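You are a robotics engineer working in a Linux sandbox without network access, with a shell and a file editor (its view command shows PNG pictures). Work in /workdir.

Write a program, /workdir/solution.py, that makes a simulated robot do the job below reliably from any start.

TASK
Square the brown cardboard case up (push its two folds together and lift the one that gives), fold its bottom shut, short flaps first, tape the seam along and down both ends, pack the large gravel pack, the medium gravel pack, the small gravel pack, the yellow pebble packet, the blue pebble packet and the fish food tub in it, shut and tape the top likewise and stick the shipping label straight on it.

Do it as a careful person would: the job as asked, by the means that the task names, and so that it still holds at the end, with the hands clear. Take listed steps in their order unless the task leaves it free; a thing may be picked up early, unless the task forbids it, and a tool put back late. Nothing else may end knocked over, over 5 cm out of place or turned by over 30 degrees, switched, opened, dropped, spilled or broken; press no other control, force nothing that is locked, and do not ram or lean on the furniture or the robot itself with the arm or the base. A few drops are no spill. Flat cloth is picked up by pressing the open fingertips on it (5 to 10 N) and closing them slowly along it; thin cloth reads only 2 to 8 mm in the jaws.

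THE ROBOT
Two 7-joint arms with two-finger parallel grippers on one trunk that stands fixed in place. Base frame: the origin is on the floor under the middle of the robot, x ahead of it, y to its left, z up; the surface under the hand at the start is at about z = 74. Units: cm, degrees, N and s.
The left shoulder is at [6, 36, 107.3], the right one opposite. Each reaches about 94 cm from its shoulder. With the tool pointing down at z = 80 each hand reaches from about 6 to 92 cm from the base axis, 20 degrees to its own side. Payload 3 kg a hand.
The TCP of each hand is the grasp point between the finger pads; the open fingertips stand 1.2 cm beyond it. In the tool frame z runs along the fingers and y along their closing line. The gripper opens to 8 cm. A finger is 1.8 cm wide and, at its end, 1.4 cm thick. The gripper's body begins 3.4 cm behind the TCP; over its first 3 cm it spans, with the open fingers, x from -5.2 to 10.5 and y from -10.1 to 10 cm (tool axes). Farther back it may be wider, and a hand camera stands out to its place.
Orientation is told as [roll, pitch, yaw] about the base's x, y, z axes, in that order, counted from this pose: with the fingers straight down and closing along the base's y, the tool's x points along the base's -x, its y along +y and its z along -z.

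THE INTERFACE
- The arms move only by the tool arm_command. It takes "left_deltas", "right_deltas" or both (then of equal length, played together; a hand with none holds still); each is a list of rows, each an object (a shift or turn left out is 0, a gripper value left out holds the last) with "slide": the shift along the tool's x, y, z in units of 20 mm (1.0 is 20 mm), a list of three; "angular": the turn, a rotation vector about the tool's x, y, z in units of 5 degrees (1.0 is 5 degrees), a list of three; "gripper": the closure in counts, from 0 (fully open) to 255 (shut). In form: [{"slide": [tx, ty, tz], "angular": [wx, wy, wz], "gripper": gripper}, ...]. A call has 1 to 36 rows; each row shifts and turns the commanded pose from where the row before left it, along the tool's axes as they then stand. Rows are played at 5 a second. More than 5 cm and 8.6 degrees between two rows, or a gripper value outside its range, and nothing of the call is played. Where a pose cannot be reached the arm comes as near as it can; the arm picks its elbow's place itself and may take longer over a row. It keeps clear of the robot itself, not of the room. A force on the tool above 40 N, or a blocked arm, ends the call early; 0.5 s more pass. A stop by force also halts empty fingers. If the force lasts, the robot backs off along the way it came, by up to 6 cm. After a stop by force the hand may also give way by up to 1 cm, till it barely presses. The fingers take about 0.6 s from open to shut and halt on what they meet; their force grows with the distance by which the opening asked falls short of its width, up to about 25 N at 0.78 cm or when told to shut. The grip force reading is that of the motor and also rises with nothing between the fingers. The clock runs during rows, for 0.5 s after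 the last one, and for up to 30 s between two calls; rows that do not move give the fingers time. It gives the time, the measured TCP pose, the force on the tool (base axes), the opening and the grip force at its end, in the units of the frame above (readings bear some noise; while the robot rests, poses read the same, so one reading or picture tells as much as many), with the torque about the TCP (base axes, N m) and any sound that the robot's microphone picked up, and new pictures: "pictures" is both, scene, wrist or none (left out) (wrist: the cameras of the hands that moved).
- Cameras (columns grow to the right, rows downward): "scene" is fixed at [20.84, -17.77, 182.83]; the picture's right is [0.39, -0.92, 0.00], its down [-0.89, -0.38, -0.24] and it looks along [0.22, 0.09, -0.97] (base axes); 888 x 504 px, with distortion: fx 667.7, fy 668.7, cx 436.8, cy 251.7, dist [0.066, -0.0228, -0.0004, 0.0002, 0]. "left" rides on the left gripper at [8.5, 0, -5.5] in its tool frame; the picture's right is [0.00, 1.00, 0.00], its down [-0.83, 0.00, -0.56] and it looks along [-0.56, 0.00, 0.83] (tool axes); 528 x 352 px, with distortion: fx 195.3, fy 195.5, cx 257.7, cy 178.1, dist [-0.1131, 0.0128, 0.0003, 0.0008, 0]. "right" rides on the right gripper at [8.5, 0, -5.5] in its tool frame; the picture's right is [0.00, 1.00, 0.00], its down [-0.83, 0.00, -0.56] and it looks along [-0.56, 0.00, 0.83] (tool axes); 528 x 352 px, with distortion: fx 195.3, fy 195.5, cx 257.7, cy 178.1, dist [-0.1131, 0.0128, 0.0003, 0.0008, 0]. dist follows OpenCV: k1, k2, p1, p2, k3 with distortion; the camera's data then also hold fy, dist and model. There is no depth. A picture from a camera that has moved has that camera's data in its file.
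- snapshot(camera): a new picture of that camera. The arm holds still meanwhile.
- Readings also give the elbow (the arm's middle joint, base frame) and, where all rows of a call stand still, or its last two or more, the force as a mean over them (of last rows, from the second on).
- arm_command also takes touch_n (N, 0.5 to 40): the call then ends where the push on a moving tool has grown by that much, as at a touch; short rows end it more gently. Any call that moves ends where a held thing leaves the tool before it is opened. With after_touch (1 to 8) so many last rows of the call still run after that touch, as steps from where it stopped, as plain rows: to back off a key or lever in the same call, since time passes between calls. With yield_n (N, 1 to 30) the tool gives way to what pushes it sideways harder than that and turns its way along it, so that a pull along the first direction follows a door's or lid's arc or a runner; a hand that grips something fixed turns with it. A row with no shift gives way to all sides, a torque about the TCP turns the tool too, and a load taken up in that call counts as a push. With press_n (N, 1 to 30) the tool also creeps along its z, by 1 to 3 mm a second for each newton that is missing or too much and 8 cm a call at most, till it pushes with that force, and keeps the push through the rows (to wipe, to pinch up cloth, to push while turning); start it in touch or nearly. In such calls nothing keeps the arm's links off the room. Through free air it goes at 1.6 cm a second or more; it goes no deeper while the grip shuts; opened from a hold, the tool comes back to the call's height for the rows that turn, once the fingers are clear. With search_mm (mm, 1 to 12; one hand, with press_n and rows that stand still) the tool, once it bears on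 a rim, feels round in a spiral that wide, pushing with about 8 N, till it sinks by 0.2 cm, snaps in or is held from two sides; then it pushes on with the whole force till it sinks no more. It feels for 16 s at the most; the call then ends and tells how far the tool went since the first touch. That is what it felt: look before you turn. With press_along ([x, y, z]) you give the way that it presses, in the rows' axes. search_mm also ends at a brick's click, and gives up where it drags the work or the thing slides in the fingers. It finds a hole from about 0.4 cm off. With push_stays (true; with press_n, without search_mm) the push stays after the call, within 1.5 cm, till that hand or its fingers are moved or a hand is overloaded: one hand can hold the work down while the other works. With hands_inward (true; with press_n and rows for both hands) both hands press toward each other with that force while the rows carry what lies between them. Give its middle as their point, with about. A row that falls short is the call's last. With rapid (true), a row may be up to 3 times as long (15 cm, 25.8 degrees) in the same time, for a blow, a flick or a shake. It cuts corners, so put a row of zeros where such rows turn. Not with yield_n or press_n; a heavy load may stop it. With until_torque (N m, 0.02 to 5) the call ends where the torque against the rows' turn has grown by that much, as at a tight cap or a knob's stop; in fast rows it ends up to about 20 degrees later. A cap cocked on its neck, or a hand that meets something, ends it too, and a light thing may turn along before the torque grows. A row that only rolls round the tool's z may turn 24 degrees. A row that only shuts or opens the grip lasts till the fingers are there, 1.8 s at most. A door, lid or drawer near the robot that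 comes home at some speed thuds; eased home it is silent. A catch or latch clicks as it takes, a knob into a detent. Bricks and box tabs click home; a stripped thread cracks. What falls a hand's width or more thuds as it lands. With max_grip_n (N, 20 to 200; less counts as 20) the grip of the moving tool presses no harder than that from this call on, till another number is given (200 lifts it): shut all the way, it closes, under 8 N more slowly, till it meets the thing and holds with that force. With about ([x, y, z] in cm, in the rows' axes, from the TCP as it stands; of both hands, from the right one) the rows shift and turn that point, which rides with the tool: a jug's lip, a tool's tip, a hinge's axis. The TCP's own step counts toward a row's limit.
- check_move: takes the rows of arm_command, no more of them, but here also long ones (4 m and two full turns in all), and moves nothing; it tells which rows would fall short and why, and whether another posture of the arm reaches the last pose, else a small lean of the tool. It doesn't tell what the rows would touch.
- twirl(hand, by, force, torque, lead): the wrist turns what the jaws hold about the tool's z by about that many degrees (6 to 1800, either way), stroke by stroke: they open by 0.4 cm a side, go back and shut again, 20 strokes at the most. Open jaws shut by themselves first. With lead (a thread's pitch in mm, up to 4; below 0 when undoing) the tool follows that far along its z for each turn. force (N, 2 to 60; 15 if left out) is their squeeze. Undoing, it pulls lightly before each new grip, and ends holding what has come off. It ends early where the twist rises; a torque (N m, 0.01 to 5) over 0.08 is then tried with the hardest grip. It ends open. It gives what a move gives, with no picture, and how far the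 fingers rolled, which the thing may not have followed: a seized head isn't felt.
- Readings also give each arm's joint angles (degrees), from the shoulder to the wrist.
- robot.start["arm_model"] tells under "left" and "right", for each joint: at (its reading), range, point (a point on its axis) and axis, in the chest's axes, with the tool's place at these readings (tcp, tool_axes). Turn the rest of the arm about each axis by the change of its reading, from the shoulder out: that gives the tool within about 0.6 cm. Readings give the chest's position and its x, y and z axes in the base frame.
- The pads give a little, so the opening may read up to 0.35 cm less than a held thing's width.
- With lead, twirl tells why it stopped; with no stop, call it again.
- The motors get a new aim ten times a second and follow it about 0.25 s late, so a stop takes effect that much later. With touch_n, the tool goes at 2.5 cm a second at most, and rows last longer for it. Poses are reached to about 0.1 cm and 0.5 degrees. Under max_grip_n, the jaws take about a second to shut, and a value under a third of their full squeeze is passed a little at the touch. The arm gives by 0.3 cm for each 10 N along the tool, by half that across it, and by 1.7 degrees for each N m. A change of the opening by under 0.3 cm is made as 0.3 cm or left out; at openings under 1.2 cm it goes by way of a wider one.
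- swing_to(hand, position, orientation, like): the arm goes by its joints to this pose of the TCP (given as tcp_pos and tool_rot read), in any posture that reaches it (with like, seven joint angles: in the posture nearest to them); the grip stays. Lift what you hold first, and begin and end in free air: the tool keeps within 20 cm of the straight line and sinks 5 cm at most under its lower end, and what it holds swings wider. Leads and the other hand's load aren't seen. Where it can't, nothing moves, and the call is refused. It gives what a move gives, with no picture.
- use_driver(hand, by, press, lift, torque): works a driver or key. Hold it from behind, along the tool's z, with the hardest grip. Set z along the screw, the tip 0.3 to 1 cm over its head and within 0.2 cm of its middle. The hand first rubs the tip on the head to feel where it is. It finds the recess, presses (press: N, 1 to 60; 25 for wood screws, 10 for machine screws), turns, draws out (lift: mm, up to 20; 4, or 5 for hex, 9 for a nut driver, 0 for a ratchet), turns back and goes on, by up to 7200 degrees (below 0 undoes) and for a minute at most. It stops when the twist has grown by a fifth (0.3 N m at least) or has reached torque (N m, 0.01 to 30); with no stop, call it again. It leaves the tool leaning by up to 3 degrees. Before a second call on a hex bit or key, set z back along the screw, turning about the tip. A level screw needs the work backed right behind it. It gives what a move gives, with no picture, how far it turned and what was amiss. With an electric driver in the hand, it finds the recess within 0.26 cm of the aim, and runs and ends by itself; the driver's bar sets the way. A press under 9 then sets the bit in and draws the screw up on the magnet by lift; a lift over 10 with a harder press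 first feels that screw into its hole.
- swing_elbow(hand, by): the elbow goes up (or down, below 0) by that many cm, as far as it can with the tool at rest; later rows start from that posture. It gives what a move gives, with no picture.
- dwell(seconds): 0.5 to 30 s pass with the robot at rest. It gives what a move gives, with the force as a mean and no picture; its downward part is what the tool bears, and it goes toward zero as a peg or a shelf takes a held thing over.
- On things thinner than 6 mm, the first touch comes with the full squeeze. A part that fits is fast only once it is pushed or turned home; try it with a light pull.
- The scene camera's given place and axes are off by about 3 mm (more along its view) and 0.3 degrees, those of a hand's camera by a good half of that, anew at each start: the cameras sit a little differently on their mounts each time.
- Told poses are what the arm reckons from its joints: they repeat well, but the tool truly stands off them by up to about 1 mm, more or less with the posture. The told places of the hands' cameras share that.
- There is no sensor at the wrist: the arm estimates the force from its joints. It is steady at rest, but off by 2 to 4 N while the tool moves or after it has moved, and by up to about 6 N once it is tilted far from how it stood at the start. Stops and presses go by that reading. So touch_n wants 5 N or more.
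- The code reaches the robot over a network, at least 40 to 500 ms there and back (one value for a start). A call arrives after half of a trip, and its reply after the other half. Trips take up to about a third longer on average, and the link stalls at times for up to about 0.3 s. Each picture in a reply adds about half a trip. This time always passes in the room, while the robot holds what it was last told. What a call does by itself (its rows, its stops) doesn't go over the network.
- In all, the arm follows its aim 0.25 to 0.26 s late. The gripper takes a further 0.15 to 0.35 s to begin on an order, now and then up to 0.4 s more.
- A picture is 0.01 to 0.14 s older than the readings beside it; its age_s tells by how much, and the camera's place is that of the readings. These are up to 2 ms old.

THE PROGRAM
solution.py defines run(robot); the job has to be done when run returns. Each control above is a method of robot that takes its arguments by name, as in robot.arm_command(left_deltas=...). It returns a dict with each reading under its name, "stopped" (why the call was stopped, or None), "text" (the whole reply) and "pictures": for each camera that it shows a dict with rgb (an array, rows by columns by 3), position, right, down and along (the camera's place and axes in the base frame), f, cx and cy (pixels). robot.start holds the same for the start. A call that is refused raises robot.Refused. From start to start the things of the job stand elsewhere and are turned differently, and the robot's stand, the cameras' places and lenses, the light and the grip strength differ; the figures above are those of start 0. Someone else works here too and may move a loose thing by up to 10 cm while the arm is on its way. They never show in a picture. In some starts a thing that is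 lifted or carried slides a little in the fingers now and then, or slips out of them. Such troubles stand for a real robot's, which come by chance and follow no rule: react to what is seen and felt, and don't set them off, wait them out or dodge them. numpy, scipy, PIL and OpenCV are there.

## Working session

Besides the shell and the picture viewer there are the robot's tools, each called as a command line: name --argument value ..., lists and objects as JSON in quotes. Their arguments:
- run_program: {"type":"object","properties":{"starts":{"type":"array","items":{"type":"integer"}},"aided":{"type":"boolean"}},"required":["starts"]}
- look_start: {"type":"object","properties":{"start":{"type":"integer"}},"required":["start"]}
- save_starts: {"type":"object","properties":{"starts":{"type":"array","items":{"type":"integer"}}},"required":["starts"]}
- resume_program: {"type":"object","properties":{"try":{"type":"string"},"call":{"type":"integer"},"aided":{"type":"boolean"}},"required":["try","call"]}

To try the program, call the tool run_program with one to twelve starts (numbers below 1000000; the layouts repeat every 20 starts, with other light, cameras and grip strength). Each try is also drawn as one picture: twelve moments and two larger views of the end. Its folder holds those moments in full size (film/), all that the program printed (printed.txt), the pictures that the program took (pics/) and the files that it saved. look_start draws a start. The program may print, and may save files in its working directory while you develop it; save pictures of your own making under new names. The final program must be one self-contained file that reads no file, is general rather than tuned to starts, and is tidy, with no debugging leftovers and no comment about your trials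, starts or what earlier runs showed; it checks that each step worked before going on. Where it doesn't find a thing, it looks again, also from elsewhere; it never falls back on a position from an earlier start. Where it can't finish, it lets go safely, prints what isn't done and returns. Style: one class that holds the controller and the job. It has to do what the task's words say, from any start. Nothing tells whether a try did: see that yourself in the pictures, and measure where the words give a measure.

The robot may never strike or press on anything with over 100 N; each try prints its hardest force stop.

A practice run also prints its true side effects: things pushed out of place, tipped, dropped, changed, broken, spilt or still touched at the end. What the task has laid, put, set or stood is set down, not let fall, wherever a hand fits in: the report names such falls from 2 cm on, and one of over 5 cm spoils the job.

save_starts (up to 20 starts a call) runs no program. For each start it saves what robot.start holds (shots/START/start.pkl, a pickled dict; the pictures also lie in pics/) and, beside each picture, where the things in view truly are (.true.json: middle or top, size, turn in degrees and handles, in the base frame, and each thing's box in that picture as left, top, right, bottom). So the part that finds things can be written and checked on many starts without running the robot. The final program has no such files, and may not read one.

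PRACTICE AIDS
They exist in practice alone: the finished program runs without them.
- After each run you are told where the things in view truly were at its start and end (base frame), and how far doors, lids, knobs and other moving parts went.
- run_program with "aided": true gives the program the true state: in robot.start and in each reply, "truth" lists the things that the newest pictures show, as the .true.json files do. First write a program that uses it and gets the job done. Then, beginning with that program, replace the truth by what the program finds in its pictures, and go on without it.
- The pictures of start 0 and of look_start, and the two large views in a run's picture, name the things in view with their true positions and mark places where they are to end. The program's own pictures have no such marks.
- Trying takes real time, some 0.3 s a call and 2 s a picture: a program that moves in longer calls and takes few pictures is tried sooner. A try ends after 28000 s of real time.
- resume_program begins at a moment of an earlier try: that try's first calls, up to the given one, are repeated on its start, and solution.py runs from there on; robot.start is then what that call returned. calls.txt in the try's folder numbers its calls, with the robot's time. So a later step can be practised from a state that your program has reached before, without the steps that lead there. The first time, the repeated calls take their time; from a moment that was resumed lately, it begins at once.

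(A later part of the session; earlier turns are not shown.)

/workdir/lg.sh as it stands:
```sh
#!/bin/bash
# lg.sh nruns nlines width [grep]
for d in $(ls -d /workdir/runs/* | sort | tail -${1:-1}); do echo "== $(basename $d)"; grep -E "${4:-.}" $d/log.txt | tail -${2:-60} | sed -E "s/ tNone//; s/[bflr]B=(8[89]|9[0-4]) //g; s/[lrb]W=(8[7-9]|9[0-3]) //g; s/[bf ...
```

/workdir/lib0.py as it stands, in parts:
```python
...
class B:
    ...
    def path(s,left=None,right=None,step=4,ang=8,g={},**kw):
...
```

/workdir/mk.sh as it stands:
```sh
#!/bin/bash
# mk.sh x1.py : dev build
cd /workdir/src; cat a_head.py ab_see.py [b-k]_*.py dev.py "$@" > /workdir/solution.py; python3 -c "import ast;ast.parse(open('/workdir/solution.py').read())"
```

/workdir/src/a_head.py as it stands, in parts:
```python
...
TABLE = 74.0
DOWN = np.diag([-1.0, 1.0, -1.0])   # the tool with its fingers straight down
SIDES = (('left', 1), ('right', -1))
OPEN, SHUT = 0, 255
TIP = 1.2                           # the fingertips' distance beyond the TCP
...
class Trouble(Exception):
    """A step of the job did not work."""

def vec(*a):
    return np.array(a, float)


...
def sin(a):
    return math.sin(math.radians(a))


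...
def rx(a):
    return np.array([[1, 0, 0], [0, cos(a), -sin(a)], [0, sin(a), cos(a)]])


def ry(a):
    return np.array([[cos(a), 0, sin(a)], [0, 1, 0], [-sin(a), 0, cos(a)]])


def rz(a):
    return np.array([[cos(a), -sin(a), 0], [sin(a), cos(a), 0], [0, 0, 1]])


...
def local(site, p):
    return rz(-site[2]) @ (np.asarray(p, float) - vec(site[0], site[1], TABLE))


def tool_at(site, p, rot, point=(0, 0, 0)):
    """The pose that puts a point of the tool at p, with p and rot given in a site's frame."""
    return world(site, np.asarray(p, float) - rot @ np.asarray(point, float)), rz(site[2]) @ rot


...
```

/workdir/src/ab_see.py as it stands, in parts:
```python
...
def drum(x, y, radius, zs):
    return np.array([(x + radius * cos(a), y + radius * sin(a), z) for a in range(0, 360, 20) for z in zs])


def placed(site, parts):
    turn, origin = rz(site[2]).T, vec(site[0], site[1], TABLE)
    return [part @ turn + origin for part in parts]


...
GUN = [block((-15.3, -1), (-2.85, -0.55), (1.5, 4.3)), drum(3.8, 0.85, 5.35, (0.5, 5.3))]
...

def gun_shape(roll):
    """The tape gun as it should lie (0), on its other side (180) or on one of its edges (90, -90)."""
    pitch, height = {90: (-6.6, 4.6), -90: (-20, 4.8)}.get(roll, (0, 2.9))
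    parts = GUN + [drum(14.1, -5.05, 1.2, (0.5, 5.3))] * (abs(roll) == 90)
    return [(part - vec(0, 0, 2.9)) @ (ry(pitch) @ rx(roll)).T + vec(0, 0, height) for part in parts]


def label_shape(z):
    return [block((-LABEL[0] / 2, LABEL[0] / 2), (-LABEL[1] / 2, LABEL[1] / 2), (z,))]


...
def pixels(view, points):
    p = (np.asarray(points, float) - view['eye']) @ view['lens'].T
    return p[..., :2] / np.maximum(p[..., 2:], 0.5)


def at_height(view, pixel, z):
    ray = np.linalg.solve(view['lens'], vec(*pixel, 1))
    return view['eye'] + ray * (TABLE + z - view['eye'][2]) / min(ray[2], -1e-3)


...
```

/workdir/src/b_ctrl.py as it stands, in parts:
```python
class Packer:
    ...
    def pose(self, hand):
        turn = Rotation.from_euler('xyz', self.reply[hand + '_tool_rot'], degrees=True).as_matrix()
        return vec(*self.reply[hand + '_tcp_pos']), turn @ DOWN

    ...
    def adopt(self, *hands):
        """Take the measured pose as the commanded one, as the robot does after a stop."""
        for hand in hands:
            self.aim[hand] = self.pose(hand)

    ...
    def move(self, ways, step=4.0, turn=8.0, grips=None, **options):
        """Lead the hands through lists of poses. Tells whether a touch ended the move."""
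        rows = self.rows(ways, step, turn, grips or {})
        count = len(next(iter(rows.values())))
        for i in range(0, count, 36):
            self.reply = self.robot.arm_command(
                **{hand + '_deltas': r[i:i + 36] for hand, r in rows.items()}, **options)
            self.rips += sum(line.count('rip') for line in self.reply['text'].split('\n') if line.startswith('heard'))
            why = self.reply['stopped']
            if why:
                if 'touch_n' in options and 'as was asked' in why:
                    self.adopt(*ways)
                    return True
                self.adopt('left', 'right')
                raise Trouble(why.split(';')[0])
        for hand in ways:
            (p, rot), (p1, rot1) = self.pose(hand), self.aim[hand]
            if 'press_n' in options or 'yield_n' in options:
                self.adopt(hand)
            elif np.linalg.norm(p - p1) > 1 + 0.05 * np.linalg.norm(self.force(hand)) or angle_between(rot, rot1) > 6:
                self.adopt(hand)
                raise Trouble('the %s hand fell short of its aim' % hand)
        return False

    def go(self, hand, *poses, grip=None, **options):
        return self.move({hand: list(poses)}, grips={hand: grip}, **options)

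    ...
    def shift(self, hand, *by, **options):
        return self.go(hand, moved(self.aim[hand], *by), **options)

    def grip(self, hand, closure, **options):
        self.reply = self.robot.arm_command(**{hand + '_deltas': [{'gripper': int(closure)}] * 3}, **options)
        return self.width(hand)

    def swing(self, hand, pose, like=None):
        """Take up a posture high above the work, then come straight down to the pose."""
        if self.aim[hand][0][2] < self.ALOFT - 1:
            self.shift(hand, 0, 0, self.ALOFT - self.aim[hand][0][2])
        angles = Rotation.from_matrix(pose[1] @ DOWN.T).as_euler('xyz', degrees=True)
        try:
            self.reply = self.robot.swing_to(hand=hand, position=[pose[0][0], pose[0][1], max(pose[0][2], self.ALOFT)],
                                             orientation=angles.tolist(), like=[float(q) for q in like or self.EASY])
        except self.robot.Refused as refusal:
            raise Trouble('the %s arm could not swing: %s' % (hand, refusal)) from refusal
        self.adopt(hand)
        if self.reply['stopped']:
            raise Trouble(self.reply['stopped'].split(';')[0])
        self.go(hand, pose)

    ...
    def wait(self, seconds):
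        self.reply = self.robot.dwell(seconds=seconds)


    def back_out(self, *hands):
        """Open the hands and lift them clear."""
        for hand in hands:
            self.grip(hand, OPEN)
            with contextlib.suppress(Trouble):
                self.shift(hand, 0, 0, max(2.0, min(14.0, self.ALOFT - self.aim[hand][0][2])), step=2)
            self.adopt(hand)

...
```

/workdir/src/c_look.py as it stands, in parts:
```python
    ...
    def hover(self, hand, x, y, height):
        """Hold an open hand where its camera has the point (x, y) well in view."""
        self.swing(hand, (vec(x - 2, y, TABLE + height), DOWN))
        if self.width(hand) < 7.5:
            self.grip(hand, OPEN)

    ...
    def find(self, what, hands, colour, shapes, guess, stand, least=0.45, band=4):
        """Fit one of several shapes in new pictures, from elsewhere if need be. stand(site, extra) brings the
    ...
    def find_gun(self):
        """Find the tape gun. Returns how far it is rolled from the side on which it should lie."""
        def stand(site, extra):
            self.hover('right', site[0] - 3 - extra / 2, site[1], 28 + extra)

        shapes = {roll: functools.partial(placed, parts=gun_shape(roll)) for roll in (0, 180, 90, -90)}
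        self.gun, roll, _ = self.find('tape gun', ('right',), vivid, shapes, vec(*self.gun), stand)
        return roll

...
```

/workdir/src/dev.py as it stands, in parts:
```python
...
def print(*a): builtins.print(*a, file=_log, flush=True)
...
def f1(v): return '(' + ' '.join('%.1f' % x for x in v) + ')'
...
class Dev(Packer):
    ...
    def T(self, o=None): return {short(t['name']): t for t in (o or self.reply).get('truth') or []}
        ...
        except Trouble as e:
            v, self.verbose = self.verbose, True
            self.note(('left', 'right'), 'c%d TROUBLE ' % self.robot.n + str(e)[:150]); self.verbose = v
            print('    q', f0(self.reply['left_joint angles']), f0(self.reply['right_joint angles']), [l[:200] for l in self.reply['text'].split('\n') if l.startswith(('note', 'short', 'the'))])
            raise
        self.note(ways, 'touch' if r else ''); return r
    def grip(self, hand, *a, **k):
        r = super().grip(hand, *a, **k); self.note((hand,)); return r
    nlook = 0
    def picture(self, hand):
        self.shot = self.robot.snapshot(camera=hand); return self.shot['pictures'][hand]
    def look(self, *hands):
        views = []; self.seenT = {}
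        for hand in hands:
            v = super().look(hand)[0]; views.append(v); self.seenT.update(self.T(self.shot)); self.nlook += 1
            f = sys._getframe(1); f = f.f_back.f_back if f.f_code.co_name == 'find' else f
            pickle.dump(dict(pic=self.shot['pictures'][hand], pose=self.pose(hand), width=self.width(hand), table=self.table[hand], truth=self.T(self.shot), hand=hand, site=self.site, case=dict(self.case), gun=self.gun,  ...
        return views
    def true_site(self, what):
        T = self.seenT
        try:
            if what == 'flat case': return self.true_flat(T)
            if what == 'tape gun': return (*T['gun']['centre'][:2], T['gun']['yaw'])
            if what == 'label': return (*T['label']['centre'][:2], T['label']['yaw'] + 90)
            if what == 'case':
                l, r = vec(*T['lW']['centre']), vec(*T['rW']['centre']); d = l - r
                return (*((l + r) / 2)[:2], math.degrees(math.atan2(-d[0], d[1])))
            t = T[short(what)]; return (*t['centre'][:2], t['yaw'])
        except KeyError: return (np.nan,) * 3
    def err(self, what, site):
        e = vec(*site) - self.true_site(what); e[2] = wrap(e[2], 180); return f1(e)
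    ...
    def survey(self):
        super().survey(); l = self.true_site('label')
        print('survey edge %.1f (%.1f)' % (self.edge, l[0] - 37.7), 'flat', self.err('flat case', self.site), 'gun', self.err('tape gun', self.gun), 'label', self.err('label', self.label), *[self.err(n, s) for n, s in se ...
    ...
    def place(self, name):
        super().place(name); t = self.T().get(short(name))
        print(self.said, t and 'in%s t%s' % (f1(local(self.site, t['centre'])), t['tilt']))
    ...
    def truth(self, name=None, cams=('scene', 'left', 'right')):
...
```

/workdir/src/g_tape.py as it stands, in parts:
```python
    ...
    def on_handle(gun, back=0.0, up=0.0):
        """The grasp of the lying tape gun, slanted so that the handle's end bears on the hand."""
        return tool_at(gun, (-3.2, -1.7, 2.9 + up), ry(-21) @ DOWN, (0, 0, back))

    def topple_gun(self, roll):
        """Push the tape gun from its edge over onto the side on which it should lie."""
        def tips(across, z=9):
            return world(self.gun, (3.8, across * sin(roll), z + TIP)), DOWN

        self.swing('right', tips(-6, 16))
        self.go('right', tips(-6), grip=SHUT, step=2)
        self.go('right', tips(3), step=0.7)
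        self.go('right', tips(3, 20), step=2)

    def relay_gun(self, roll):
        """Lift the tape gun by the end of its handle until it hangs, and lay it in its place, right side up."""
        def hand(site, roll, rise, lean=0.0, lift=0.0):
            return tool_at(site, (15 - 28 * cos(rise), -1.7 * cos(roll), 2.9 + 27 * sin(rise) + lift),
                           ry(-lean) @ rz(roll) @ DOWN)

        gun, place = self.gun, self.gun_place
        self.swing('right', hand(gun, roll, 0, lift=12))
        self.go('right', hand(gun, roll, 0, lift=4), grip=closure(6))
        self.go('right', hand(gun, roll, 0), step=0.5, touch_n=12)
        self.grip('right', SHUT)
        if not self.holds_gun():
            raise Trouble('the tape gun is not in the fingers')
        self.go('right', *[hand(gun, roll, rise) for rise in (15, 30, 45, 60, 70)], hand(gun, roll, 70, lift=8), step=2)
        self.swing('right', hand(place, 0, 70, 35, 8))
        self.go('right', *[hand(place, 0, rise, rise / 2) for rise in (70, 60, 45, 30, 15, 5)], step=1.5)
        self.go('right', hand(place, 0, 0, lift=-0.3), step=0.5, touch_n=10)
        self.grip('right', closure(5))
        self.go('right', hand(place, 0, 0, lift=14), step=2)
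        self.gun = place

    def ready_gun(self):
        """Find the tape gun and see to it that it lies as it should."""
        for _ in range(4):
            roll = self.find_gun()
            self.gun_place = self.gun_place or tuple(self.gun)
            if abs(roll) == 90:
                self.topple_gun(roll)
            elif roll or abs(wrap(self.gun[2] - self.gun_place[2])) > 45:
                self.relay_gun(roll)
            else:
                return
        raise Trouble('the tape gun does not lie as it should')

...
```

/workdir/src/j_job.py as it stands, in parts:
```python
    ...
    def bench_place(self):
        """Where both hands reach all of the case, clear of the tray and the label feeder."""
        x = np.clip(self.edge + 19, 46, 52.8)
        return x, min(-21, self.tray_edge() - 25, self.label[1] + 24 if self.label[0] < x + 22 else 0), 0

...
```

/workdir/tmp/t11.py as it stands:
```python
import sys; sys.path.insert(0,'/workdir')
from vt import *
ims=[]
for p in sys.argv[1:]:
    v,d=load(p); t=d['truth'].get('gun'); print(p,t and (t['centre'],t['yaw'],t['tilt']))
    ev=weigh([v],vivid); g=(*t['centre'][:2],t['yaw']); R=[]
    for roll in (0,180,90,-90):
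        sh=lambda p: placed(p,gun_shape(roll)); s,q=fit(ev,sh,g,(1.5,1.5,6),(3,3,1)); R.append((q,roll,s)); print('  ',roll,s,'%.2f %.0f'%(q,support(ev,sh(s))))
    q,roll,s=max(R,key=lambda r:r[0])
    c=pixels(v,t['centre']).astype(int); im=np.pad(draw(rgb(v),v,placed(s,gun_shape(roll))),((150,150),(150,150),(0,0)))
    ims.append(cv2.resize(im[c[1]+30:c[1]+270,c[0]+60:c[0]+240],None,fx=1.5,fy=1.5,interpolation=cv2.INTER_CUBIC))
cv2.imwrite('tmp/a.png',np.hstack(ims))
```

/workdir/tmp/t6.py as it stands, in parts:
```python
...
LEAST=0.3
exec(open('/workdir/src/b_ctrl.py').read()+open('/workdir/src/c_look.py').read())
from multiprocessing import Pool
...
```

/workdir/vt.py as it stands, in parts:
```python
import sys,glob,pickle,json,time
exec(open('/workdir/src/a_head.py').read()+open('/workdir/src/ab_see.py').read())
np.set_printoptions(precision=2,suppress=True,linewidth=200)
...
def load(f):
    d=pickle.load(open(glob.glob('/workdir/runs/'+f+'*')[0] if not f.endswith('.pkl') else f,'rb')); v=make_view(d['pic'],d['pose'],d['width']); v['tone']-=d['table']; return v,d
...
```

View /workdir/tmp/a.png

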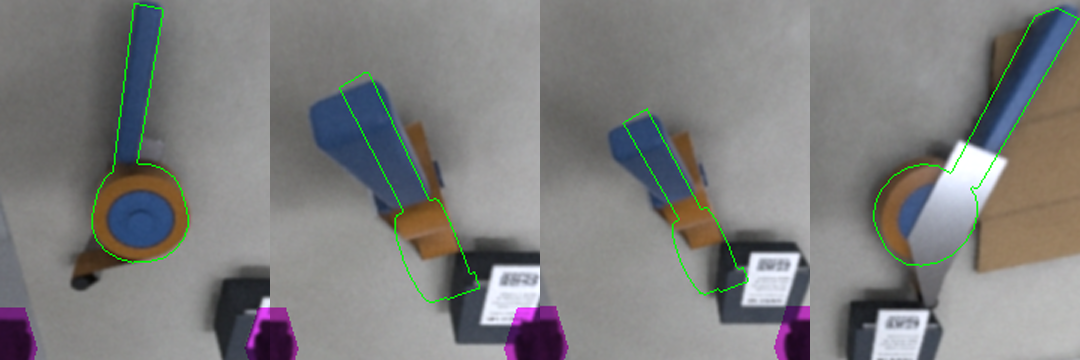

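```bash
cd /workdir; python3 - <<'E'
import sys; sys.path.insert(0,'/workdir')
from vt import *
v,d=load('079_start2/v15'); t=d['truth']['gun']; c=pixels(v,t['centre']).astype(int)
for x,y in [(960,142),(1005,160),(908,240),(925,305),(935,305),(975,240)]:
    p=at_height(v,((x-810)/1.5+c[0]-90,y/1.5+c[1]-120),5.7); print(local((*t['centre'][:2],t['yaw']),p)*(1,-1,1))
E
python3 - <<'E'
p='/workdir/src/ab_see.py'; s=open(p).read()
a=s.index('def gun_shape('); b=s.index('def label_shape(')
s=s[:a]+'''# How the tape gun can rest: its roll about the handle, its pitch and the height of its middle. It belongs in the first.
STANCES = ((0, 0, 2.9), (180, 0, 2.9), (90, -6.6, 4.6), (-90, -20, 4.8), (-90, 43, 8.7))


def gun_at(site, stance):
    """The coloured parts of the tape gun, and the plate that hides some of them when it is upturned."""
    roll, pitch, height = stance
    plate = [np.array([(-3.5, -3.3, 0), (-3.5, 0.9, 0), (6, 0.9, 0), (13, -5, 0), (4, -3.6, 0)])] * (roll == 180)
    parts = GUN + [drum(14.1, -5.05, 1.2, (0.5, 5.3))] * (abs(roll) == 90)
    return tuple(placed(site, [(part - vec(0, 0, 2.9)) @ (ry(pitch) @ rx(roll)).T + vec(0, 0, height) for part in group])
                 for group in (parts, plate))


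'''+s[b:]
open(p,'w').write(s)
p='/workdir/src/c_look.py'; s=open(p).read()
s=s.replace('''        shapes = {roll: functools.partial(placed, parts=gun_shape(roll)) for roll in (0, 180, 90, -90)}
        self.gun, roll, _ = self.find('tape gun', ('right',), vivid, shapes, vec(*self.gun), stand)
        return roll''','''        shapes = {stance: functools.partial(gun_at, stance=stance) for stance in STANCES}
        self.gun, stance, _ = self.find('tape gun', ('right',), vivid, shapes, vec(*self.gun), stand, 0.4)
        return stance[0]''')
open(p,'w').write(s)
p='/workdir/src/g_tape.py'; s=open(p).read()
s=s.replace('''        self.swing('right', tips(-6, 16))
        self.go('right', tips(-6), grip=SHUT, step=2)
        self.go('right', tips(3), step=0.7)
        self.go('right', tips(3, 20), step=2)''','''        self.swing('right', tips(-13, 22))
        self.go('right', tips(-13), tips(-11), grip=SHUT, step=2)
        self.go('right', tips(1.5), step=0.5)
        self.go('right', tips(1.5, 22), step=2)''')
open(p,'w').write(s)
p='/workdir/tmp/t11.py'; s=open(p).read()
s=s.replace("(0,180,90,-90)","STANCES").replace("placed(p,gun_shape(roll))","gun_at(p,roll)").replace("placed(s,gun_shape(roll))","gun_at(s,roll)")
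open(p,'w').write(s)
E
python3 tmp/t11.py 079_start2/v11 079_start2/v12 079_start2/v13 079_start2/v15 | cut -c1-80
```

```text
[-3.73  2.    5.7 ]
[-3.75 -3.19  5.7 ]
[6.81 1.96 5.7 ]
[14.26 -4.57  5.7 ]
[13.85 -5.83  5.7 ]
[ 4.41 -5.41  5.7 ]
079_start2/v11 ([53.2, -63.7, 76.9], -10.0, 0)
   (0, 0, 2.9) [ 53.52 -63.53  -9.16] 0.58 3328
   (180, 0, 2.9) [ 53.72 -63.06   9.35] 0.22 1028
   (90, -6.6, 4.6) [ 52.83 -64.61  -7.  ] 0.29 2165
   (-90, -20, 4.8) [ 53.12 -64.57  -6.45] 0.23 1573
   (-90, 43, 8.7) [ 55.99 -65.57 -17.08] 0.28 1600
079_start2/v12 ([56.0, -58.0, 82.7], 19.0, 90)
   (0, 0, 2.9) [ 63.5  -56.82  16.49] 0.09 69
   (180, 0, 2.9) [ 64.13 -58.56  34.78] 0.16 219
   (90, -6.6, 4.6) [ 62.25 -56.27  26.85] 0.24 588
   (-90, -20, 4.8) [ 62.46 -55.55  33.33] 0.11 181
   (-90, 43, 8.7) [ 57.56 -57.45  18.79] 0.44 2481
079_start2/v13 ([56.0, -58.0, 82.7], 19.0, 90)
   (0, 0, 2.9) [ 64.16 -56.88  13.09] 0.15 -409
   (180, 0, 2.9) [ 59.36 -55.87  60.31] 0.15 51
   (90, -6.6, 4.6) [ 64.11 -55.53  29.09] 0.23 -68
   (-90, -20, 4.8) [ 62.3  -56.49  27.51] 0.21 -317
   (-90, 43, 8.7) [ 57.69 -57.56  18.29] 0.40 1048
079_start2/v15 ([52.0, -41.5, 76.9], -18.0, 180)
   (0, 0, 2.9) [ 52.62 -41.59 -34.02] 0.19 -2181
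   (180, 0, 2.9) [ 52.19 -41.9  -20.67] 0.25 -84
   (90, -6.6, 4.6) [ 50.98 -42.54 -37.42] 0.17 -2456
   (-90, -20, 4.8) [ 50.9  -42.74 -36.11] 0.20 -2460
   (-90, 43, 8.7) [ 54.43 -48.    -4.08] 0.02 -4001
```

```bash
cd /workdir; sed -i 's/(-3.5, -3.3, 0), (-3.5, 0.9, 0), (6, 0.9, 0), (13, -5, 0), (4, -3.6, 0)/(-3.7, -3.2, 0), (-3.7, 2, 0), (6.8, 2, 0), (14.2, -5.2, 0), (4.4, -5.4, 0)/; s/(-90, 43, 8.7)/(-90, 48, 8.7)/' src/ab_see.py; python3 tmp/t11.py 079_start2/v12 079_start2/v13 079_start2/v15 079_start2/v16 | grep -E "^0|\(180|48, " | cut -c1-80
cat > src/x14.py <<'E'
def main(b):
    b.survey(); b.ready_gun(); b.show = ('gun',)
    for k, (a, yaw) in enumerate([(-70, 0), (100, 0), (-85, 0), (-100, 0), (115, 0), (0, -70)]):
        try:
            gun = b.gun
            b.swing('right', b.on_handle(gun, 12, 14), [-35, 0, 0, 125, 0, 55, -45])
            b.go('right', b.on_handle(gun, 12), b.on_handle(gun, 4), grip=OPEN)
            b.go('right', b.on_handle(gun), step=0.5, touch_n=12); b.grip('right', SHUT)
            b.go('right', b.on_handle(gun, up=3), step=0.7)
            pl = b.gun_place[0] - 6, b.gun_place[1] - 6 * (a >= 0), b.gun_place[2] + yaw
            b.go('right', b.on_handle(gun, up=14), step=2)
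            try: b.go('right', tool_at(pl, (-3.2, -1.7, 14 if a else 8), rx(a) @ ry(-21) @ DOWN), step=2)
            except Trouble as e: pass
            b.grip('right', OPEN); p, R = b.aim['right']
            try: b.go('right', (p - 5 * R[:, 2] + (0, 0, 3), R))
            except Trouble: pass
            b.back_out('right'); b.wait(1); b.hover('right', *pl[:2], 30)
            t = b.T(b.robot.snapshot(camera='right')).get('gun')
            print('c%d drop' % b.robot.n, a, yaw, t and (f1(vec(*t['centre']) - (*b.gun_place[:2], 74)), t['yaw'], t['tilt']))
            b.gun = b.gun_place; b.ready_gun()
        except Trouble as e:
            print('T', e); b.truth('t%d' % k); b.back_out('right'); b.ready_gun()
E
./mk.sh x14.py
```

```text
079_start2/v12 ([56.0, -58.0, 82.7], 19.0, 90)
   (180, 0, 2.9) [ 64.11 -58.68  32.66] 0.12 479
   (-90, 48, 8.7) [ 56.54 -57.76  18.65] 0.53 2797
079_start2/v13 ([56.0, -58.0, 82.7], 19.0, 90)
   (180, 0, 2.9) [ 66.29 -57.49  28.33] 0.13 184
   (-90, 48, 8.7) [ 56.51 -57.8   18.46] 0.50 1295
079_start2/v15 ([52.0, -41.5, 76.9], -18.0, 180)
   (180, 0, 2.9) [ 52.3  -41.48 -18.4 ] 0.35 454
   (-90, 48, 8.7) [ 71.44 -57.25  -1.39] 0.00 -1337
079_start2/v16 ([52.0, -41.5, 76.9], -18.0, 180)
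   (180, 0, 2.9) [ 52.26 -41.39 -17.3 ] 0.37 208
   (-90, 48, 8.7) [ 53.65 -45.8    9.18] 0.11 -2132
```

run_program --starts '[2]' --aided true

```text
start 2: the program ran to its end; ended at 248 s after 127 calls; force stops 0; side effects: tape gun on the floor; picture: runs/080_start2/film.png
truly, at the start (base frame, cm): brown cardboard case middle [45.2, -9.9, 74.1], turned -75.0 degrees; large gravel pack middle [57.7, 32.0, 76.3], turned 89.0 degrees; brown cardboard case inside top [40.9, -11.1, 82.3], turned -75.0 degrees; medium gravel pack middle [49.4, 31.9, 76.0], turned 92.0 degrees; small gravel pack middle [41.1, 31.7, 75.8], turned 95.0 degrees; yellow pebble packet middle [58.0, 21.3, 75.7], turned 93.0 degrees; blue pebble packet middle [49.7, 21.2, 75.7], turned 88.0 degrees; fish food tub middle [41.4, 21.0, 76.3], turned 91.0 degrees; shipping label middle [71.5, -45.0, 81.5], turned -90.0 degrees; order tray middle [49.5, 27.4, 74.6], turned 91.0 degrees; brown cardboard case back top flap middle [58.1, -23.0, 75.0], turned to 0.0 degrees (shut 90.0, open 0.0); brown cardboard case left top flap middle [52.5, -3.8, 74.8], turned to 0.0 degrees (shut 90.0, open 0.0); brown cardboard case right top flap middle [58.8, -27.0, 74.4], turned to -0.0 degrees (shut 90.0, open 0.0); brown cardboard case front top flap middle [53.9, -7.6, 74.1], turned to 0.0 degrees (shut 90.0, open 0.0); brown cardboard case left wall middle [44.1, -6.1, 74.8], turned to 2.0 degrees (shut 90.0, open 0.0); brown cardboard case back wall middle [49.4, -25.4, 75.0], turned to 178.0 degrees (shut 90.0, open 0.0)
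truly, at the end (base frame, cm): large gravel pack middle [57.7, 32.0, 76.3], turned 89.0 degrees; brown cardboard case inside top [40.9, -11.1, 82.3], turned -75.0 degrees; medium gravel pack middle [49.4, 31.9, 76.0], turned 92.0 degrees; small gravel pack middle [41.1, 31.7, 75.8], turned 95.0 degrees; yellow pebble packet middle [58.0, 21.3, 75.7], turned 93.0 degrees; blue pebble packet middle [49.7, 21.2, 75.7], turned 88.0 degrees; fish food tub middle [41.4, 21.0, 76.3], turned 91.0 degrees; shipping label middle [71.5, -45.0, 81.5], turned -90.0 degrees
truly, parts that move: brown cardboard case back top flap turns from 90 (shut) to 0 (open) degrees: 0 at the start, 0 to 0 on the way, 0 at the end; brown cardboard case left top flap turns from 90 (shut) to 0 (open) degrees: 0 at the start, 0 to 0 on the way, 0 at the end; brown cardboard case right top flap turns from 90 (shut) to 0 (open) degrees: -0 at the start, -0 to -0 on the way, -0 at the end; brown cardboard case front top flap turns from 90 (shut) to 0 (open) degrees: 0 at the start, 0 to 0 on the way, 0 at the end; brown cardboard case left wall turns from 90 (shut) to 0 (open) degrees: 2 at the start, 2 to 2 on the way, 2 at the end; brown cardboard case back wall turns from 90 (shut) to 0 (open) degrees: 178 at the start, 178 to 178 on the way, 178 at the end; brown cardboard case right wall turns from 90 (shut) to 0 (open) degrees: 2 at the start, 2 to 2 on the way, 2 at the end; brown cardboard case right bottom flap turns from 90 (shut) to 0 (open) degrees: -0 at the start, -0 to -0 on the way, -0 at the end
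```

```bash
cd /workdir; ./lg.sh 1 60 190
```

```text
== 080_start2
survey edge 34.0 (33.8) flat (0.0 0.0 0.3) gun (nan nan nan) label (-0.5 0.0 -1.1) (-0.0 0.2 0.4) (0.0 0.1 0.4) (0.0 0.1 -0.3) (-0.0 0.0 -0.0) (0.0 -0.0 1.4) (0.3 0.1 -50.0) bench (52.8 -21.
c11 tape gun(58.9 -58.6 -0.2) (0, 0, 2.9) err(0.4 0.2 0.8) q0.59 
c29 drop -70 0 ('(-4.4 -0.3 8.7)', 19.0, 90)
c33 tape gun(55.0 -58.7 17.5) (-90, 48, 8.7) err(0.5 0.2 -1.5) q0.48 
c44 tape gun(55.5 -62.5 -5.7) (-90, 48, 8.7) err(0.5 0.0 -0.7) q0.49 
c63 tape gun(55.0 -67.8 -4.7) (-90, 48, 8.7) err(0.6 0.2 0.3) q0.44 
c82 tape gun(54.5 -73.0 -5.1) (-90, 48, 8.7) err(0.6 0.1 -0.1) q0.44 
T the tape gun does not lie as it should
  truth t0 t=177  gun(53.4 -78.2 82.7) y-5 t90
c105 tape gun(54.0 -78.1 -4.7) (-90, 48, 8.7) err(0.6 0.1 0.3) q0.44 
ABORT the tape gun was not seen as it should be ['ready_gun:910', 'find_gun:642']
  truth abort t=239 
```

```bash
cd /workdir; python3 - <<'E'
p='/workdir/src/c_look.py'; s=open(p).read()
s=s.replace("stand, 0.4)\n        return stance[0]","stand, 0.32)\n        return stance").replace("Returns how far it is rolled from the side on which it should lie.","Returns its stance.")
open(p,'w').write(s)
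p='/workdir/src/g_tape.py'; s=open(p).read()
a=s.index('    def topple_gun('); b=s.index('    def relay_gun(')
s=s[:a]+'''    def topple_gun(self, stance):
        """Tip the tape gun over by its roll: onto its right side, unless that takes it far from its place."""
        roll, pitch, _ = stance
        along = local(self.gun, gun_at(self.gun, stance)[0][1].mean(axis=0))[0]
        way = sin(roll) if sin(roll) * local(self.gun, (*self.gun_place[:2], TABLE))[1] > -8 else -sin(roll)

        def tips(across, z):
            return tool_at(self.gun, (along, across * way, z), ry(pitch / 2) @ DOWN, (0, 1.4 * way, TIP))

        self.swing('right', tips(-6, 24))
        self.go('right', tips(-6, 7.3), tips(-3.6, 7.3), grip=SHUT, step=1.5)
        self.go('right', tips(2.6, 10.8), step=0.5)
        self.go('right', tips(2.6, 24), step=2)

'''+s[b:]
s=s.replace("roll = self.find_gun()","stance = self.find_gun()\n            roll = stance[0]").replace("self.topple_gun(roll)","self.topple_gun(stance)")
open(p,'w').write(s)
E
./mk.sh x14.py
```

```text
(no output)
```

run_program --starts '[2]' --aided true

```text
start 2: the program ran to its end; ended at 188 s after 108 calls; force stops 0; side effects: none; picture: runs/081_start2/film.png
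truly, at the start (base frame, cm): brown cardboard case middle [45.2, -9.9, 74.1], turned -75.0 degrees; large gravel pack middle [57.7, 32.0, 76.3], turned 89.0 degrees; brown cardboard case inside top [40.9, -11.1, 82.3], turned -75.0 degrees; medium gravel pack middle [49.4, 31.9, 76.0], turned 92.0 degrees; small gravel pack middle [41.1, 31.7, 75.8], turned 95.0 degrees; yellow pebble packet middle [58.0, 21.3, 75.7], turned 93.0 degrees; blue pebble packet middle [49.7, 21.2, 75.7], turned 88.0 degrees; fish food tub middle [41.4, 21.0, 76.3], turned 91.0 degrees; shipping label middle [71.5, -45.0, 81.5], turned -90.0 degrees; order tray middle [49.5, 27.4, 74.6], turned 91.0 degrees; brown cardboard case back top flap middle [58.1, -23.0, 75.0], turned to 0.0 degrees (shut 90.0, open 0.0); brown cardboard case left top flap middle [52.5, -3.8, 74.8], turned to 0.0 degrees (shut 90.0, open 0.0); brown cardboard case right top flap middle [58.8, -27.0, 74.4], turned to -0.0 degrees (shut 90.0, open 0.0); brown cardboard case front top flap middle [53.9, -7.6, 74.1], turned to 0.0 degrees (shut 90.0, open 0.0); brown cardboard case left wall middle [44.1, -6.1, 74.8], turned to 2.0 degrees (shut 90.0, open 0.0); brown cardboard case back wall middle [49.4, -25.4, 75.0], turned to 178.0 degrees (shut 90.0, open 0.0)
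truly, at the end (base frame, cm): large gravel pack middle [57.7, 32.0, 76.3], turned 89.0 degrees; brown cardboard case inside top [40.9, -11.1, 82.3], turned -75.0 degrees; medium gravel pack middle [49.4, 31.9, 76.0], turned 92.0 degrees; small gravel pack middle [41.1, 31.7, 75.8], turned 95.0 degrees; yellow pebble packet middle [58.0, 21.3, 75.7], turned 93.0 degrees; blue pebble packet middle [49.7, 21.2, 75.7], turned 88.0 degrees; fish food tub middle [41.4, 21.0, 76.3], turned 91.0 degrees; shipping label middle [71.5, -45.0, 81.5], turned -90.0 degrees; blue tape gun middle [63.8, -74.4, 82.7], turned -2.0 degrees
truly, parts that move: brown cardboard case back top flap turns from 90 (shut) to 0 (open) degrees: 0 at the start, 0 to 0 on the way, 0 at the end; brown cardboard case left top flap turns from 90 (shut) to 0 (open) degrees: 0 at the start, 0 to 0 on the way, 0 at the end; brown cardboard case right top flap turns from 90 (shut) to 0 (open) degrees: -0 at the start, -0 to -0 on the way, -0 at the end; brown cardboard case front top flap turns from 90 (shut) to 0 (open) degrees: 0 at the start, 0 to 0 on the way, 0 at the end; brown cardboard case left wall turns from 90 (shut) to 0 (open) degrees: 2 at the start, 2 to 2 on the way, 2 at the end; brown cardboard case back wall turns from 90 (shut) to 0 (open) degrees: 178 at the start, 178 to 178 on the way, 178 at the end; brown cardboard case right wall turns from 90 (shut) to 0 (open) degrees: 2 at the start, 2 to 2 on the way, 2 at the end; brown cardboard case right bottom flap turns from 90 (shut) to 0 (open) degrees: -0 at the start, -0 to -0 on the way, -0 at the end
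```

```bash
cd /workdir; ./lg.sh 1 60 190 | tail -n +3
```

```text
c11 tape gun(58.8 -58.6 -0.7) (0, 0, 2.9) err(0.3 0.2 0.3) q0.60 
c29 drop -70 0 ('(-4.4 0.6 8.7)', 11.0, 90)
c33 tape gun(55.0 -57.8 10.0) (-90, 48, 8.7) err(0.6 0.2 -1.0) q0.48 
c48 tape gun(57.3 -70.2 61.6) (0, 0, 2.9) err(0.2 0.2 -1.4) q0.55 
c67 tape gun(60.8 -58.3 -0.2) (0, 0, 2.9) err(0.4 0.3 0.8) q0.60 
c85 drop 100 0 ('(5.0 -15.8 8.7)', -2.0, 90)
c93 tape gun(64.4 -74.2 -1.3) (-90, 48, 8.7) err(0.6 0.2 0.7) q0.46 
T the right arm could not swing: it found no way there; nothing moved
  truth t1 t=178  gun(63.8 -74.4 82.7) y-2 t90
c103 tape gun(64.3 -74.3 -1.9) (-90, 48, 8.7) err(0.5 0.1 0.1) q0.49 
ABORT the right arm could not swing: it found no way there; nothing moved ['ready_gun:918']
  truth abort t=186  gun(63.8 -74.4 82.7) y-2 t90
```

```bash
cd /workdir; python3 - <<'E'
p='/workdir/src/g_tape.py'; s=open(p).read()
s=s.replace('''        def tips(across, z):
            return tool_at(self.gun, (along, across * way, z), ry(pitch / 2) @ DOWN, (0, 1.4 * way, TIP))

        self.swing('right', tips(-6, 24))
        self.go('right', tips(-6, 7.3), tips(-3.6, 7.3), grip=SHUT, step=1.5)''','''        def tips(across, z, lean=pitch / 3):
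            return tool_at(self.gun, (along, across * way, z), ry(lean) @ DOWN, (0, 1.4 * way, TIP))

        self.swing('right', tips(-6, 28, 0))
        self.go('right', tips(-6, 20), tips(-6, 7.3), tips(-3.6, 7.3), grip=SHUT, step=1.5)''').replace("self.go('right', tips(2.6, 24), step=2)","self.go('right', tips(2.6, 20), tips(2.6, 28, 0), step=2)")
open(p,'w').write(s)
p='/workdir/src/dev.py'; s=open(p).read()
s=s.replace('''    nlook = 0
''','''    nlook = 0
    KEEP = ('table', 'edge', 'site', 'gun', 'label', 'bench', 'gun_place', 'case', 'goods', 'sag', 'shear')
    def save(self): pickle.dump({k: getattr(self, k) for k in self.KEEP}, open('s%04d.pkl' % self.robot.n, 'wb'))
    def restore(self, run, call):
        import glob
        f = max(f for f in glob.glob('/workdir/runs/%s/s[0-9]*.pkl' % run) if int(f[-8:-4]) <= call)
        self.__dict__.update(pickle.load(open(f, 'rb'))); self.robot.n = call
        for h in ('left', 'right'): self.adopt(h)
    def find_case(self, **k):
        r = super().find_case(**k); self.save(); return r
    def find_gun(self):
        r = super().find_gun(); self.save(); return r
    def pack(self, name):
        self.save(); super().pack(name); self.save()
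''')
s=s.replace("        super().survey(); l =","        super().survey(); self.bench = self.bench_place(); self.save(); l =")
open(p,'w').write(s)
E
cat > src/x15.py <<'E'
def main(b):
    d = pickle.load(open('/workdir/runs/081_start2/v03_find_gun_right.pkl', 'rb'))
    b.table = {'right': d['table']}; b.gun = b.gun_place = (58.8, -58.6, -0.7); b.show = ('gun',)
    b.ready_gun(); b.truth('a', ('right',))
    b.relay_gun(180); b.truth('b', ('right',)); b.ready_gun();  b.truth('c', ('right',))
E
./mk.sh x15.py
```

```text
(no output)
```

resume_program --try "081_start2" --call 85 --aided true

```text
start 2: the program ran to its end; ended at 181 s after 13 calls; force stops 0; side effects: none; picture: runs/082_start2/film.png
truly, at the start (base frame, cm): brown cardboard case middle [45.2, -9.9, 74.1], turned -75.0 degrees; large gravel pack middle [57.7, 32.0, 76.3], turned 89.0 degrees; brown cardboard case inside top [40.9, -11.1, 82.3], turned -75.0 degrees; medium gravel pack middle [49.4, 31.9, 76.0], turned 92.0 degrees; small gravel pack middle [41.1, 31.7, 75.8], turned 95.0 degrees; yellow pebble packet middle [58.0, 21.3, 75.7], turned 93.0 degrees; blue pebble packet middle [49.7, 21.2, 75.7], turned 88.0 degrees; fish food tub middle [41.4, 21.0, 76.3], turned 91.0 degrees; shipping label middle [71.5, -45.0, 81.5], turned -90.0 degrees; order tray middle [49.5, 27.4, 74.6], turned 91.0 degrees; brown cardboard case back top flap middle [58.1, -23.0, 75.0], turned to 0.0 degrees (shut 90.0, open 0.0); brown cardboard case left top flap middle [52.5, -3.8, 74.8], turned to 0.0 degrees (shut 90.0, open 0.0); brown cardboard case right top flap middle [58.8, -27.0, 74.4], turned to -0.0 degrees (shut 90.0, open 0.0); brown cardboard case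 front top flap middle [53.9, -7.6, 74.1], turned to 0.0 degrees (shut 90.0, open 0.0); brown cardboard case left wall middle [44.1, -6.1, 74.8], turned to 2.0 degrees (shut 90.0, open 0.0); brown cardboard case back wall middle [49.4, -25.4, 75.0], turned to 178.0 degrees (shut 90.0, open 0.0)
truly, at the end (base frame, cm): large gravel pack middle [57.7, 32.0, 76.3], turned 89.0 degrees; brown cardboard case inside top [40.9, -11.1, 82.3], turned -75.0 degrees; medium gravel pack middle [49.4, 31.9, 76.0], turned 92.0 degrees; small gravel pack middle [41.1, 31.7, 75.8], turned 95.0 degrees; yellow pebble packet middle [58.0, 21.3, 75.7], turned 93.0 degrees; blue pebble packet middle [49.7, 21.2, 75.7], turned 88.0 degrees; fish food tub middle [41.4, 21.0, 76.3], turned 91.0 degrees; shipping label middle [71.5, -45.0, 81.5], turned -90.0 degrees; blue tape gun middle [63.8, -74.4, 82.7], turned -2.0 degrees
truly, parts that move: brown cardboard case back top flap turns from 90 (shut) to 0 (open) degrees: 0 at the start, 0 to 0 on the way, 0 at the end; brown cardboard case left top flap turns from 90 (shut) to 0 (open) degrees: 0 at the start, 0 to 0 on the way, 0 at the end; brown cardboard case right top flap turns from 90 (shut) to 0 (open) degrees: -0 at the start, -0 to -0 on the way, -0 at the end; brown cardboard case front top flap turns from 90 (shut) to 0 (open) degrees: 0 at the start, 0 to 0 on the way, 0 at the end; brown cardboard case left wall turns from 90 (shut) to 0 (open) degrees: 2 at the start, 2 to 2 on the way, 2 at the end; brown cardboard case back wall turns from 90 (shut) to 0 (open) degrees: 178 at the start, 178 to 178 on the way, 178 at the end; brown cardboard case right wall turns from 90 (shut) to 0 (open) degrees: 2 at the start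, 2 to 2 on the way, 2 at the end; brown cardboard case right bottom flap turns from 90 (shut) to 0 (open) degrees: -0 at the start, -0 to -0 on the way, -0 at the end
```

```bash
cd /workdir; ./lg.sh 1 60 190
```

```text
== 082_start2
c8 tape gun(64.3 -74.3 -2.4) (-90, 48, 8.7) err(0.5 0.1 -0.4) q0.49 
ABORT the right arm could not swing: it found no way there; nothing moved ['ready_gun:918']
  truth abort t=180  gun(63.8 -74.4 82.7) y-2 t90
```

```bash
cd /workdir; python3 - <<'E'
p='/workdir/src/b_ctrl.py'; s=open(p).read()
s=s.replace('''        try:
            self.reply = self.robot.swing_to(hand=hand, position=[pose[0][0], pose[0][1], max(pose[0][2], self.ALOFT)],
''','''        shoulder = vec(6, 36 * dict(SIDES)[hand])
        x, y = shoulder + (pose[0][:2] - shoulder) * min(1.0, 62 / np.linalg.norm(pose[0][:2] - shoulder))
        try:
            self.reply = self.robot.swing_to(hand=hand, position=[x, y, max(pose[0][2], self.ALOFT)],
''').replace("then come straight down to the pose","then come down to the pose")
s=s.replace('''            self.shift(hand, 0, 0, self.ALOFT - self.aim[hand][0][2])
        angles''','''            with contextlib.suppress(Short):
                self.shift(hand, 0, 0, self.ALOFT - self.aim[hand][0][2])
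        angles''')
s=s.replace("raise Trouble('the %s hand fell short of its aim' % hand)","raise Short('the %s hand fell short of its aim' % hand)")
open(p,'w').write(s)
p='/workdir/src/a_head.py'; s=open(p).read()
s=s.replace('''def vec(*a):''','''class Short(Trouble):
    """An arm could not reach its aim."""


def vec(*a):''',1)
open(p,'w').write(s)
E
./mk.sh x15.py
```

```text
(no output)
```

resume_program --try "081_start2" --call 85 --aided true

```text
start 2: the program ran to its end; ended at 186 s after 15 calls; force stops 0; side effects: none; picture: runs/083_start2/film.png
truly, at the start (base frame, cm): brown cardboard case middle [45.2, -9.9, 74.1], turned -75.0 degrees; large gravel pack middle [57.7, 32.0, 76.3], turned 89.0 degrees; brown cardboard case inside top [40.9, -11.1, 82.3], turned -75.0 degrees; medium gravel pack middle [49.4, 31.9, 76.0], turned 92.0 degrees; small gravel pack middle [41.1, 31.7, 75.8], turned 95.0 degrees; yellow pebble packet middle [58.0, 21.3, 75.7], turned 93.0 degrees; blue pebble packet middle [49.7, 21.2, 75.7], turned 88.0 degrees; fish food tub middle [41.4, 21.0, 76.3], turned 91.0 degrees; shipping label middle [71.5, -45.0, 81.5], turned -90.0 degrees; order tray middle [49.5, 27.4, 74.6], turned 91.0 degrees; brown cardboard case back top flap middle [58.1, -23.0, 75.0], turned to 0.0 degrees (shut 90.0, open 0.0); brown cardboard case left top flap middle [52.5, -3.8, 74.8], turned to 0.0 degrees (shut 90.0, open 0.0); brown cardboard case right top flap middle [58.8, -27.0, 74.4], turned to -0.0 degrees (shut 90.0, open 0.0); brown cardboard case front top flap middle [53.9, -7.6, 74.1], turned to 0.0 degrees (shut 90.0, open 0.0); brown cardboard case left wall middle [44.1, -6.1, 74.8],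 turned to 2.0 degrees (shut 90.0, open 0.0); brown cardboard case back wall middle [49.4, -25.4, 75.0], turned to 178.0 degrees (shut 90.0, open 0.0)
truly, at the end (base frame, cm): large gravel pack middle [57.7, 32.0, 76.3], turned 89.0 degrees; brown cardboard case inside top [40.9, -11.1, 82.3], turned -75.0 degrees; medium gravel pack middle [49.4, 31.9, 76.0], turned 92.0 degrees; small gravel pack middle [41.1, 31.7, 75.8], turned 95.0 degrees; yellow pebble packet middle [58.0, 21.3, 75.7], turned 93.0 degrees; blue pebble packet middle [49.7, 21.2, 75.7], turned 88.0 degrees; fish food tub middle [41.4, 21.0, 76.3], turned 91.0 degrees; shipping label middle [71.5, -45.0, 81.5], turned -90.0 degrees; blue tape gun middle [63.8, -74.4, 82.7], turned -2.0 degrees; label feeder middle [75.0, -45.0, 77.7], turned -90.0 degrees
truly, parts that move: brown cardboard case back top flap turns from 90 (shut) to 0 (open) degrees: 0 at the start, 0 to 0 on the way, 0 at the end; brown cardboard case left top flap turns from 90 (shut) to 0 (open) degrees: 0 at the start, 0 to 0 on the way, 0 at the end; brown cardboard case right top flap turns from 90 (shut) to 0 (open) degrees: -0 at the start, -0 to -0 on the way, -0 at the end; brown cardboard case front top flap turns from 90 (shut) to 0 (open) degrees: 0 at the start, 0 to 0 on the way, 0 at the end; brown cardboard case left wall turns from 90 (shut) to 0 (open) degrees: 2 at the start, 2 to 2 on the way, 2 at the end; brown cardboard case back wall turns from 90 (shut) to 0 (open) degrees: 178 at the start, 178 to 178 on the way, 178 at the end; brown cardboard case right wall turns from 90 (shut) to 0 (open) degrees: 2 at the start, 2 to 2 on the way, 2 at the end; brown cardboard case right bottom flap turns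 from 90 (shut) to 0 (open) degrees: -0 at the start, -0 to -0 on the way, -0 at the end
```

```bash
cd /workdir; ./lg.sh 1 60 190
```

```text
== 083_start2
c8 tape gun(64.3 -74.2 -1.8) (-90, 48, 8.7) err(0.5 0.2 0.2) q0.49 
topple_gu:893 L(34.0 20.0 116.0) F(1 1 -1) R(66.1 -81.5 95.8) F(1 1 1)  gun(63.8 -74.4 82.7) y-2 t90 c12 TROUBLE the right hand fell short of its aim
    q (26 -44 3 145 2 79 27) (-34 68 -5 25 -4 99 -35) []
ABORT the right hand fell short of its aim ['ready_gun:925', 'topple_gun:893', 'go:480']
  truth abort t=185  gun(63.8 -74.4 82.7) y-2 t90
```

```bash
cd /workdir; python3 - <<'E'
p='/workdir/src/g_tape.py'; s=open(p).read()
s=s.replace('''        def tips(across, z, lean=pitch / 3):
            return tool_at(self.gun, (along, across * way, z), ry(lean) @ DOWN, (0, 1.4 * way, TIP))

        self.swing('right', tips(-6, 28, 0))
        self.go('right', tips(-6, 20), tips(-6, 7.3), tips(-3.6, 7.3), grip=SHUT, step=1.5)''','''        def tips(across, z):
            return tool_at(self.gun, (along, across * way, z), rz(90 * way) @ DOWN, (-0.9, 0, TIP))

        self.swing('right', tips(-6, 20))
        self.go('right', tips(-6, 7.3), tips(-3.6, 7.3), grip=SHUT, step=1.5)''').replace("self.go('right', tips(2.6, 20), tips(2.6, 28, 0), step=2)","self.go('right', tips(2.6, 20), step=2)").replace("roll, pitch, _ = stance\n","roll = stance[0]\n")
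open(p,'w').write(s)
E
./mk.sh x15.py
```

```text
(no output)
```

resume_program --try "081_start2" --call 85 --aided true

```text
start 2: the program ran to its end; ended at 245 s after 39 calls; force stops 0; side effects: tape gun is still touched; picture: runs/084_start2/film.png
truly, at the start (base frame, cm): brown cardboard case middle [45.2, -9.9, 74.1], turned -75.0 degrees; large gravel pack middle [57.7, 32.0, 76.3], turned 89.0 degrees; brown cardboard case inside top [40.9, -11.1, 82.3], turned -75.0 degrees; medium gravel pack middle [49.4, 31.9, 76.0], turned 92.0 degrees; small gravel pack middle [41.1, 31.7, 75.8], turned 95.0 degrees; yellow pebble packet middle [58.0, 21.3, 75.7], turned 93.0 degrees; blue pebble packet middle [49.7, 21.2, 75.7], turned 88.0 degrees; fish food tub middle [41.4, 21.0, 76.3], turned 91.0 degrees; shipping label middle [71.5, -45.0, 81.5], turned -90.0 degrees; order tray middle [49.5, 27.4, 74.6], turned 91.0 degrees; brown cardboard case back top flap middle [58.1, -23.0, 75.0], turned to 0.0 degrees (shut 90.0, open 0.0); brown cardboard case left top flap middle [52.5, -3.8, 74.8], turned to 0.0 degrees (shut 90.0, open 0.0); brown cardboard case right top flap middle [58.8, -27.0, 74.4], turned to -0.0 degrees (shut 90.0, open 0.0); brown cardboard case front top flap middle [53.9, -7.6, 74.1], turned to 0.0 degrees (shut 90.0, open 0.0); brown cardboard case left wall middle [44.1, -6.1, 74.8], turned to 2.0 degrees (shut 90.0, open 0.0); brown cardboard case back wall middle [49.4, -25.4, 75.0], turned to 178.0 degrees (shut 90.0, open 0.0)
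truly, at the end (base frame, cm): large gravel pack middle [57.7, 32.0, 76.3], turned 89.0 degrees; brown cardboard case inside top [40.9, -11.1, 82.3], turned -75.0 degrees; medium gravel pack middle [49.4, 31.9, 76.0], turned 92.0 degrees; small gravel pack middle [41.1, 31.7, 75.8], turned 95.0 degrees; yellow pebble packet middle [58.0, 21.3, 75.7], turned 93.0 degrees; blue pebble packet middle [49.7, 21.2, 75.7], turned 88.0 degrees; fish food tub middle [41.4, 21.0, 76.3], turned 91.0 degrees; shipping label middle [71.5, -45.0, 81.5], turned -90.0 degrees; blue tape gun middle [72.9, -66.4, 103.3], turned -42.0 degrees; label feeder middle [75.0, -45.0, 77.7], turned -90.0 degrees
truly, parts that move: brown cardboard case back top flap turns from 90 (shut) to 0 (open) degrees: 0 at the start, 0 to 0 on the way, 0 at the end; brown cardboard case left top flap turns from 90 (shut) to 0 (open) degrees: 0 at the start, 0 to 0 on the way, 0 at the end; brown cardboard case right top flap turns from 90 (shut) to 0 (open) degrees: -0 at the start, -0 to -0 on the way, -0 at the end; brown cardboard case front top flap turns from 90 (shut) to 0 (open) degrees: 0 at the start, 0 to 0 on the way, 0 at the end; brown cardboard case left wall turns from 90 (shut) to 0 (open) degrees: 2 at the start, 2 to 2 on the way, 2 at the end; brown cardboard case back wall turns from 90 (shut) to 0 (open) degrees: 178 at the start, 178 to 178 on the way, 178 at the end; brown cardboard case right wall turns from 90 (shut) to 0 (open) degrees: 2 at the start, 2 to 2 on the way, 2 at the end; brown cardboard case right bottom flap turns from 90 (shut) to 0 (open) degrees: -0 at the start, -0 to -0 on the way, -0 at the end
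```

```bash
cd /workdir; ./lg.sh 1 60 190
```

```text
== 084_start2
c8 tape gun(64.3 -74.3 -2.6) (-90, 48, 8.7) err(0.5 0.1 -0.6) q0.51 
c27 tape gun(65.2 -59.3 -41.2) (180, 0, 2.9) err(0.1 0.0 1.8) q0.50 
ABORT the right arm could not swing: it found no way there; nothing moved ['ready_gun:927']
  truth abort t=244  gun(-0.2 1.8 -13.7)t117 gun(72.9 -66.4 103.3) y-42 t117
```

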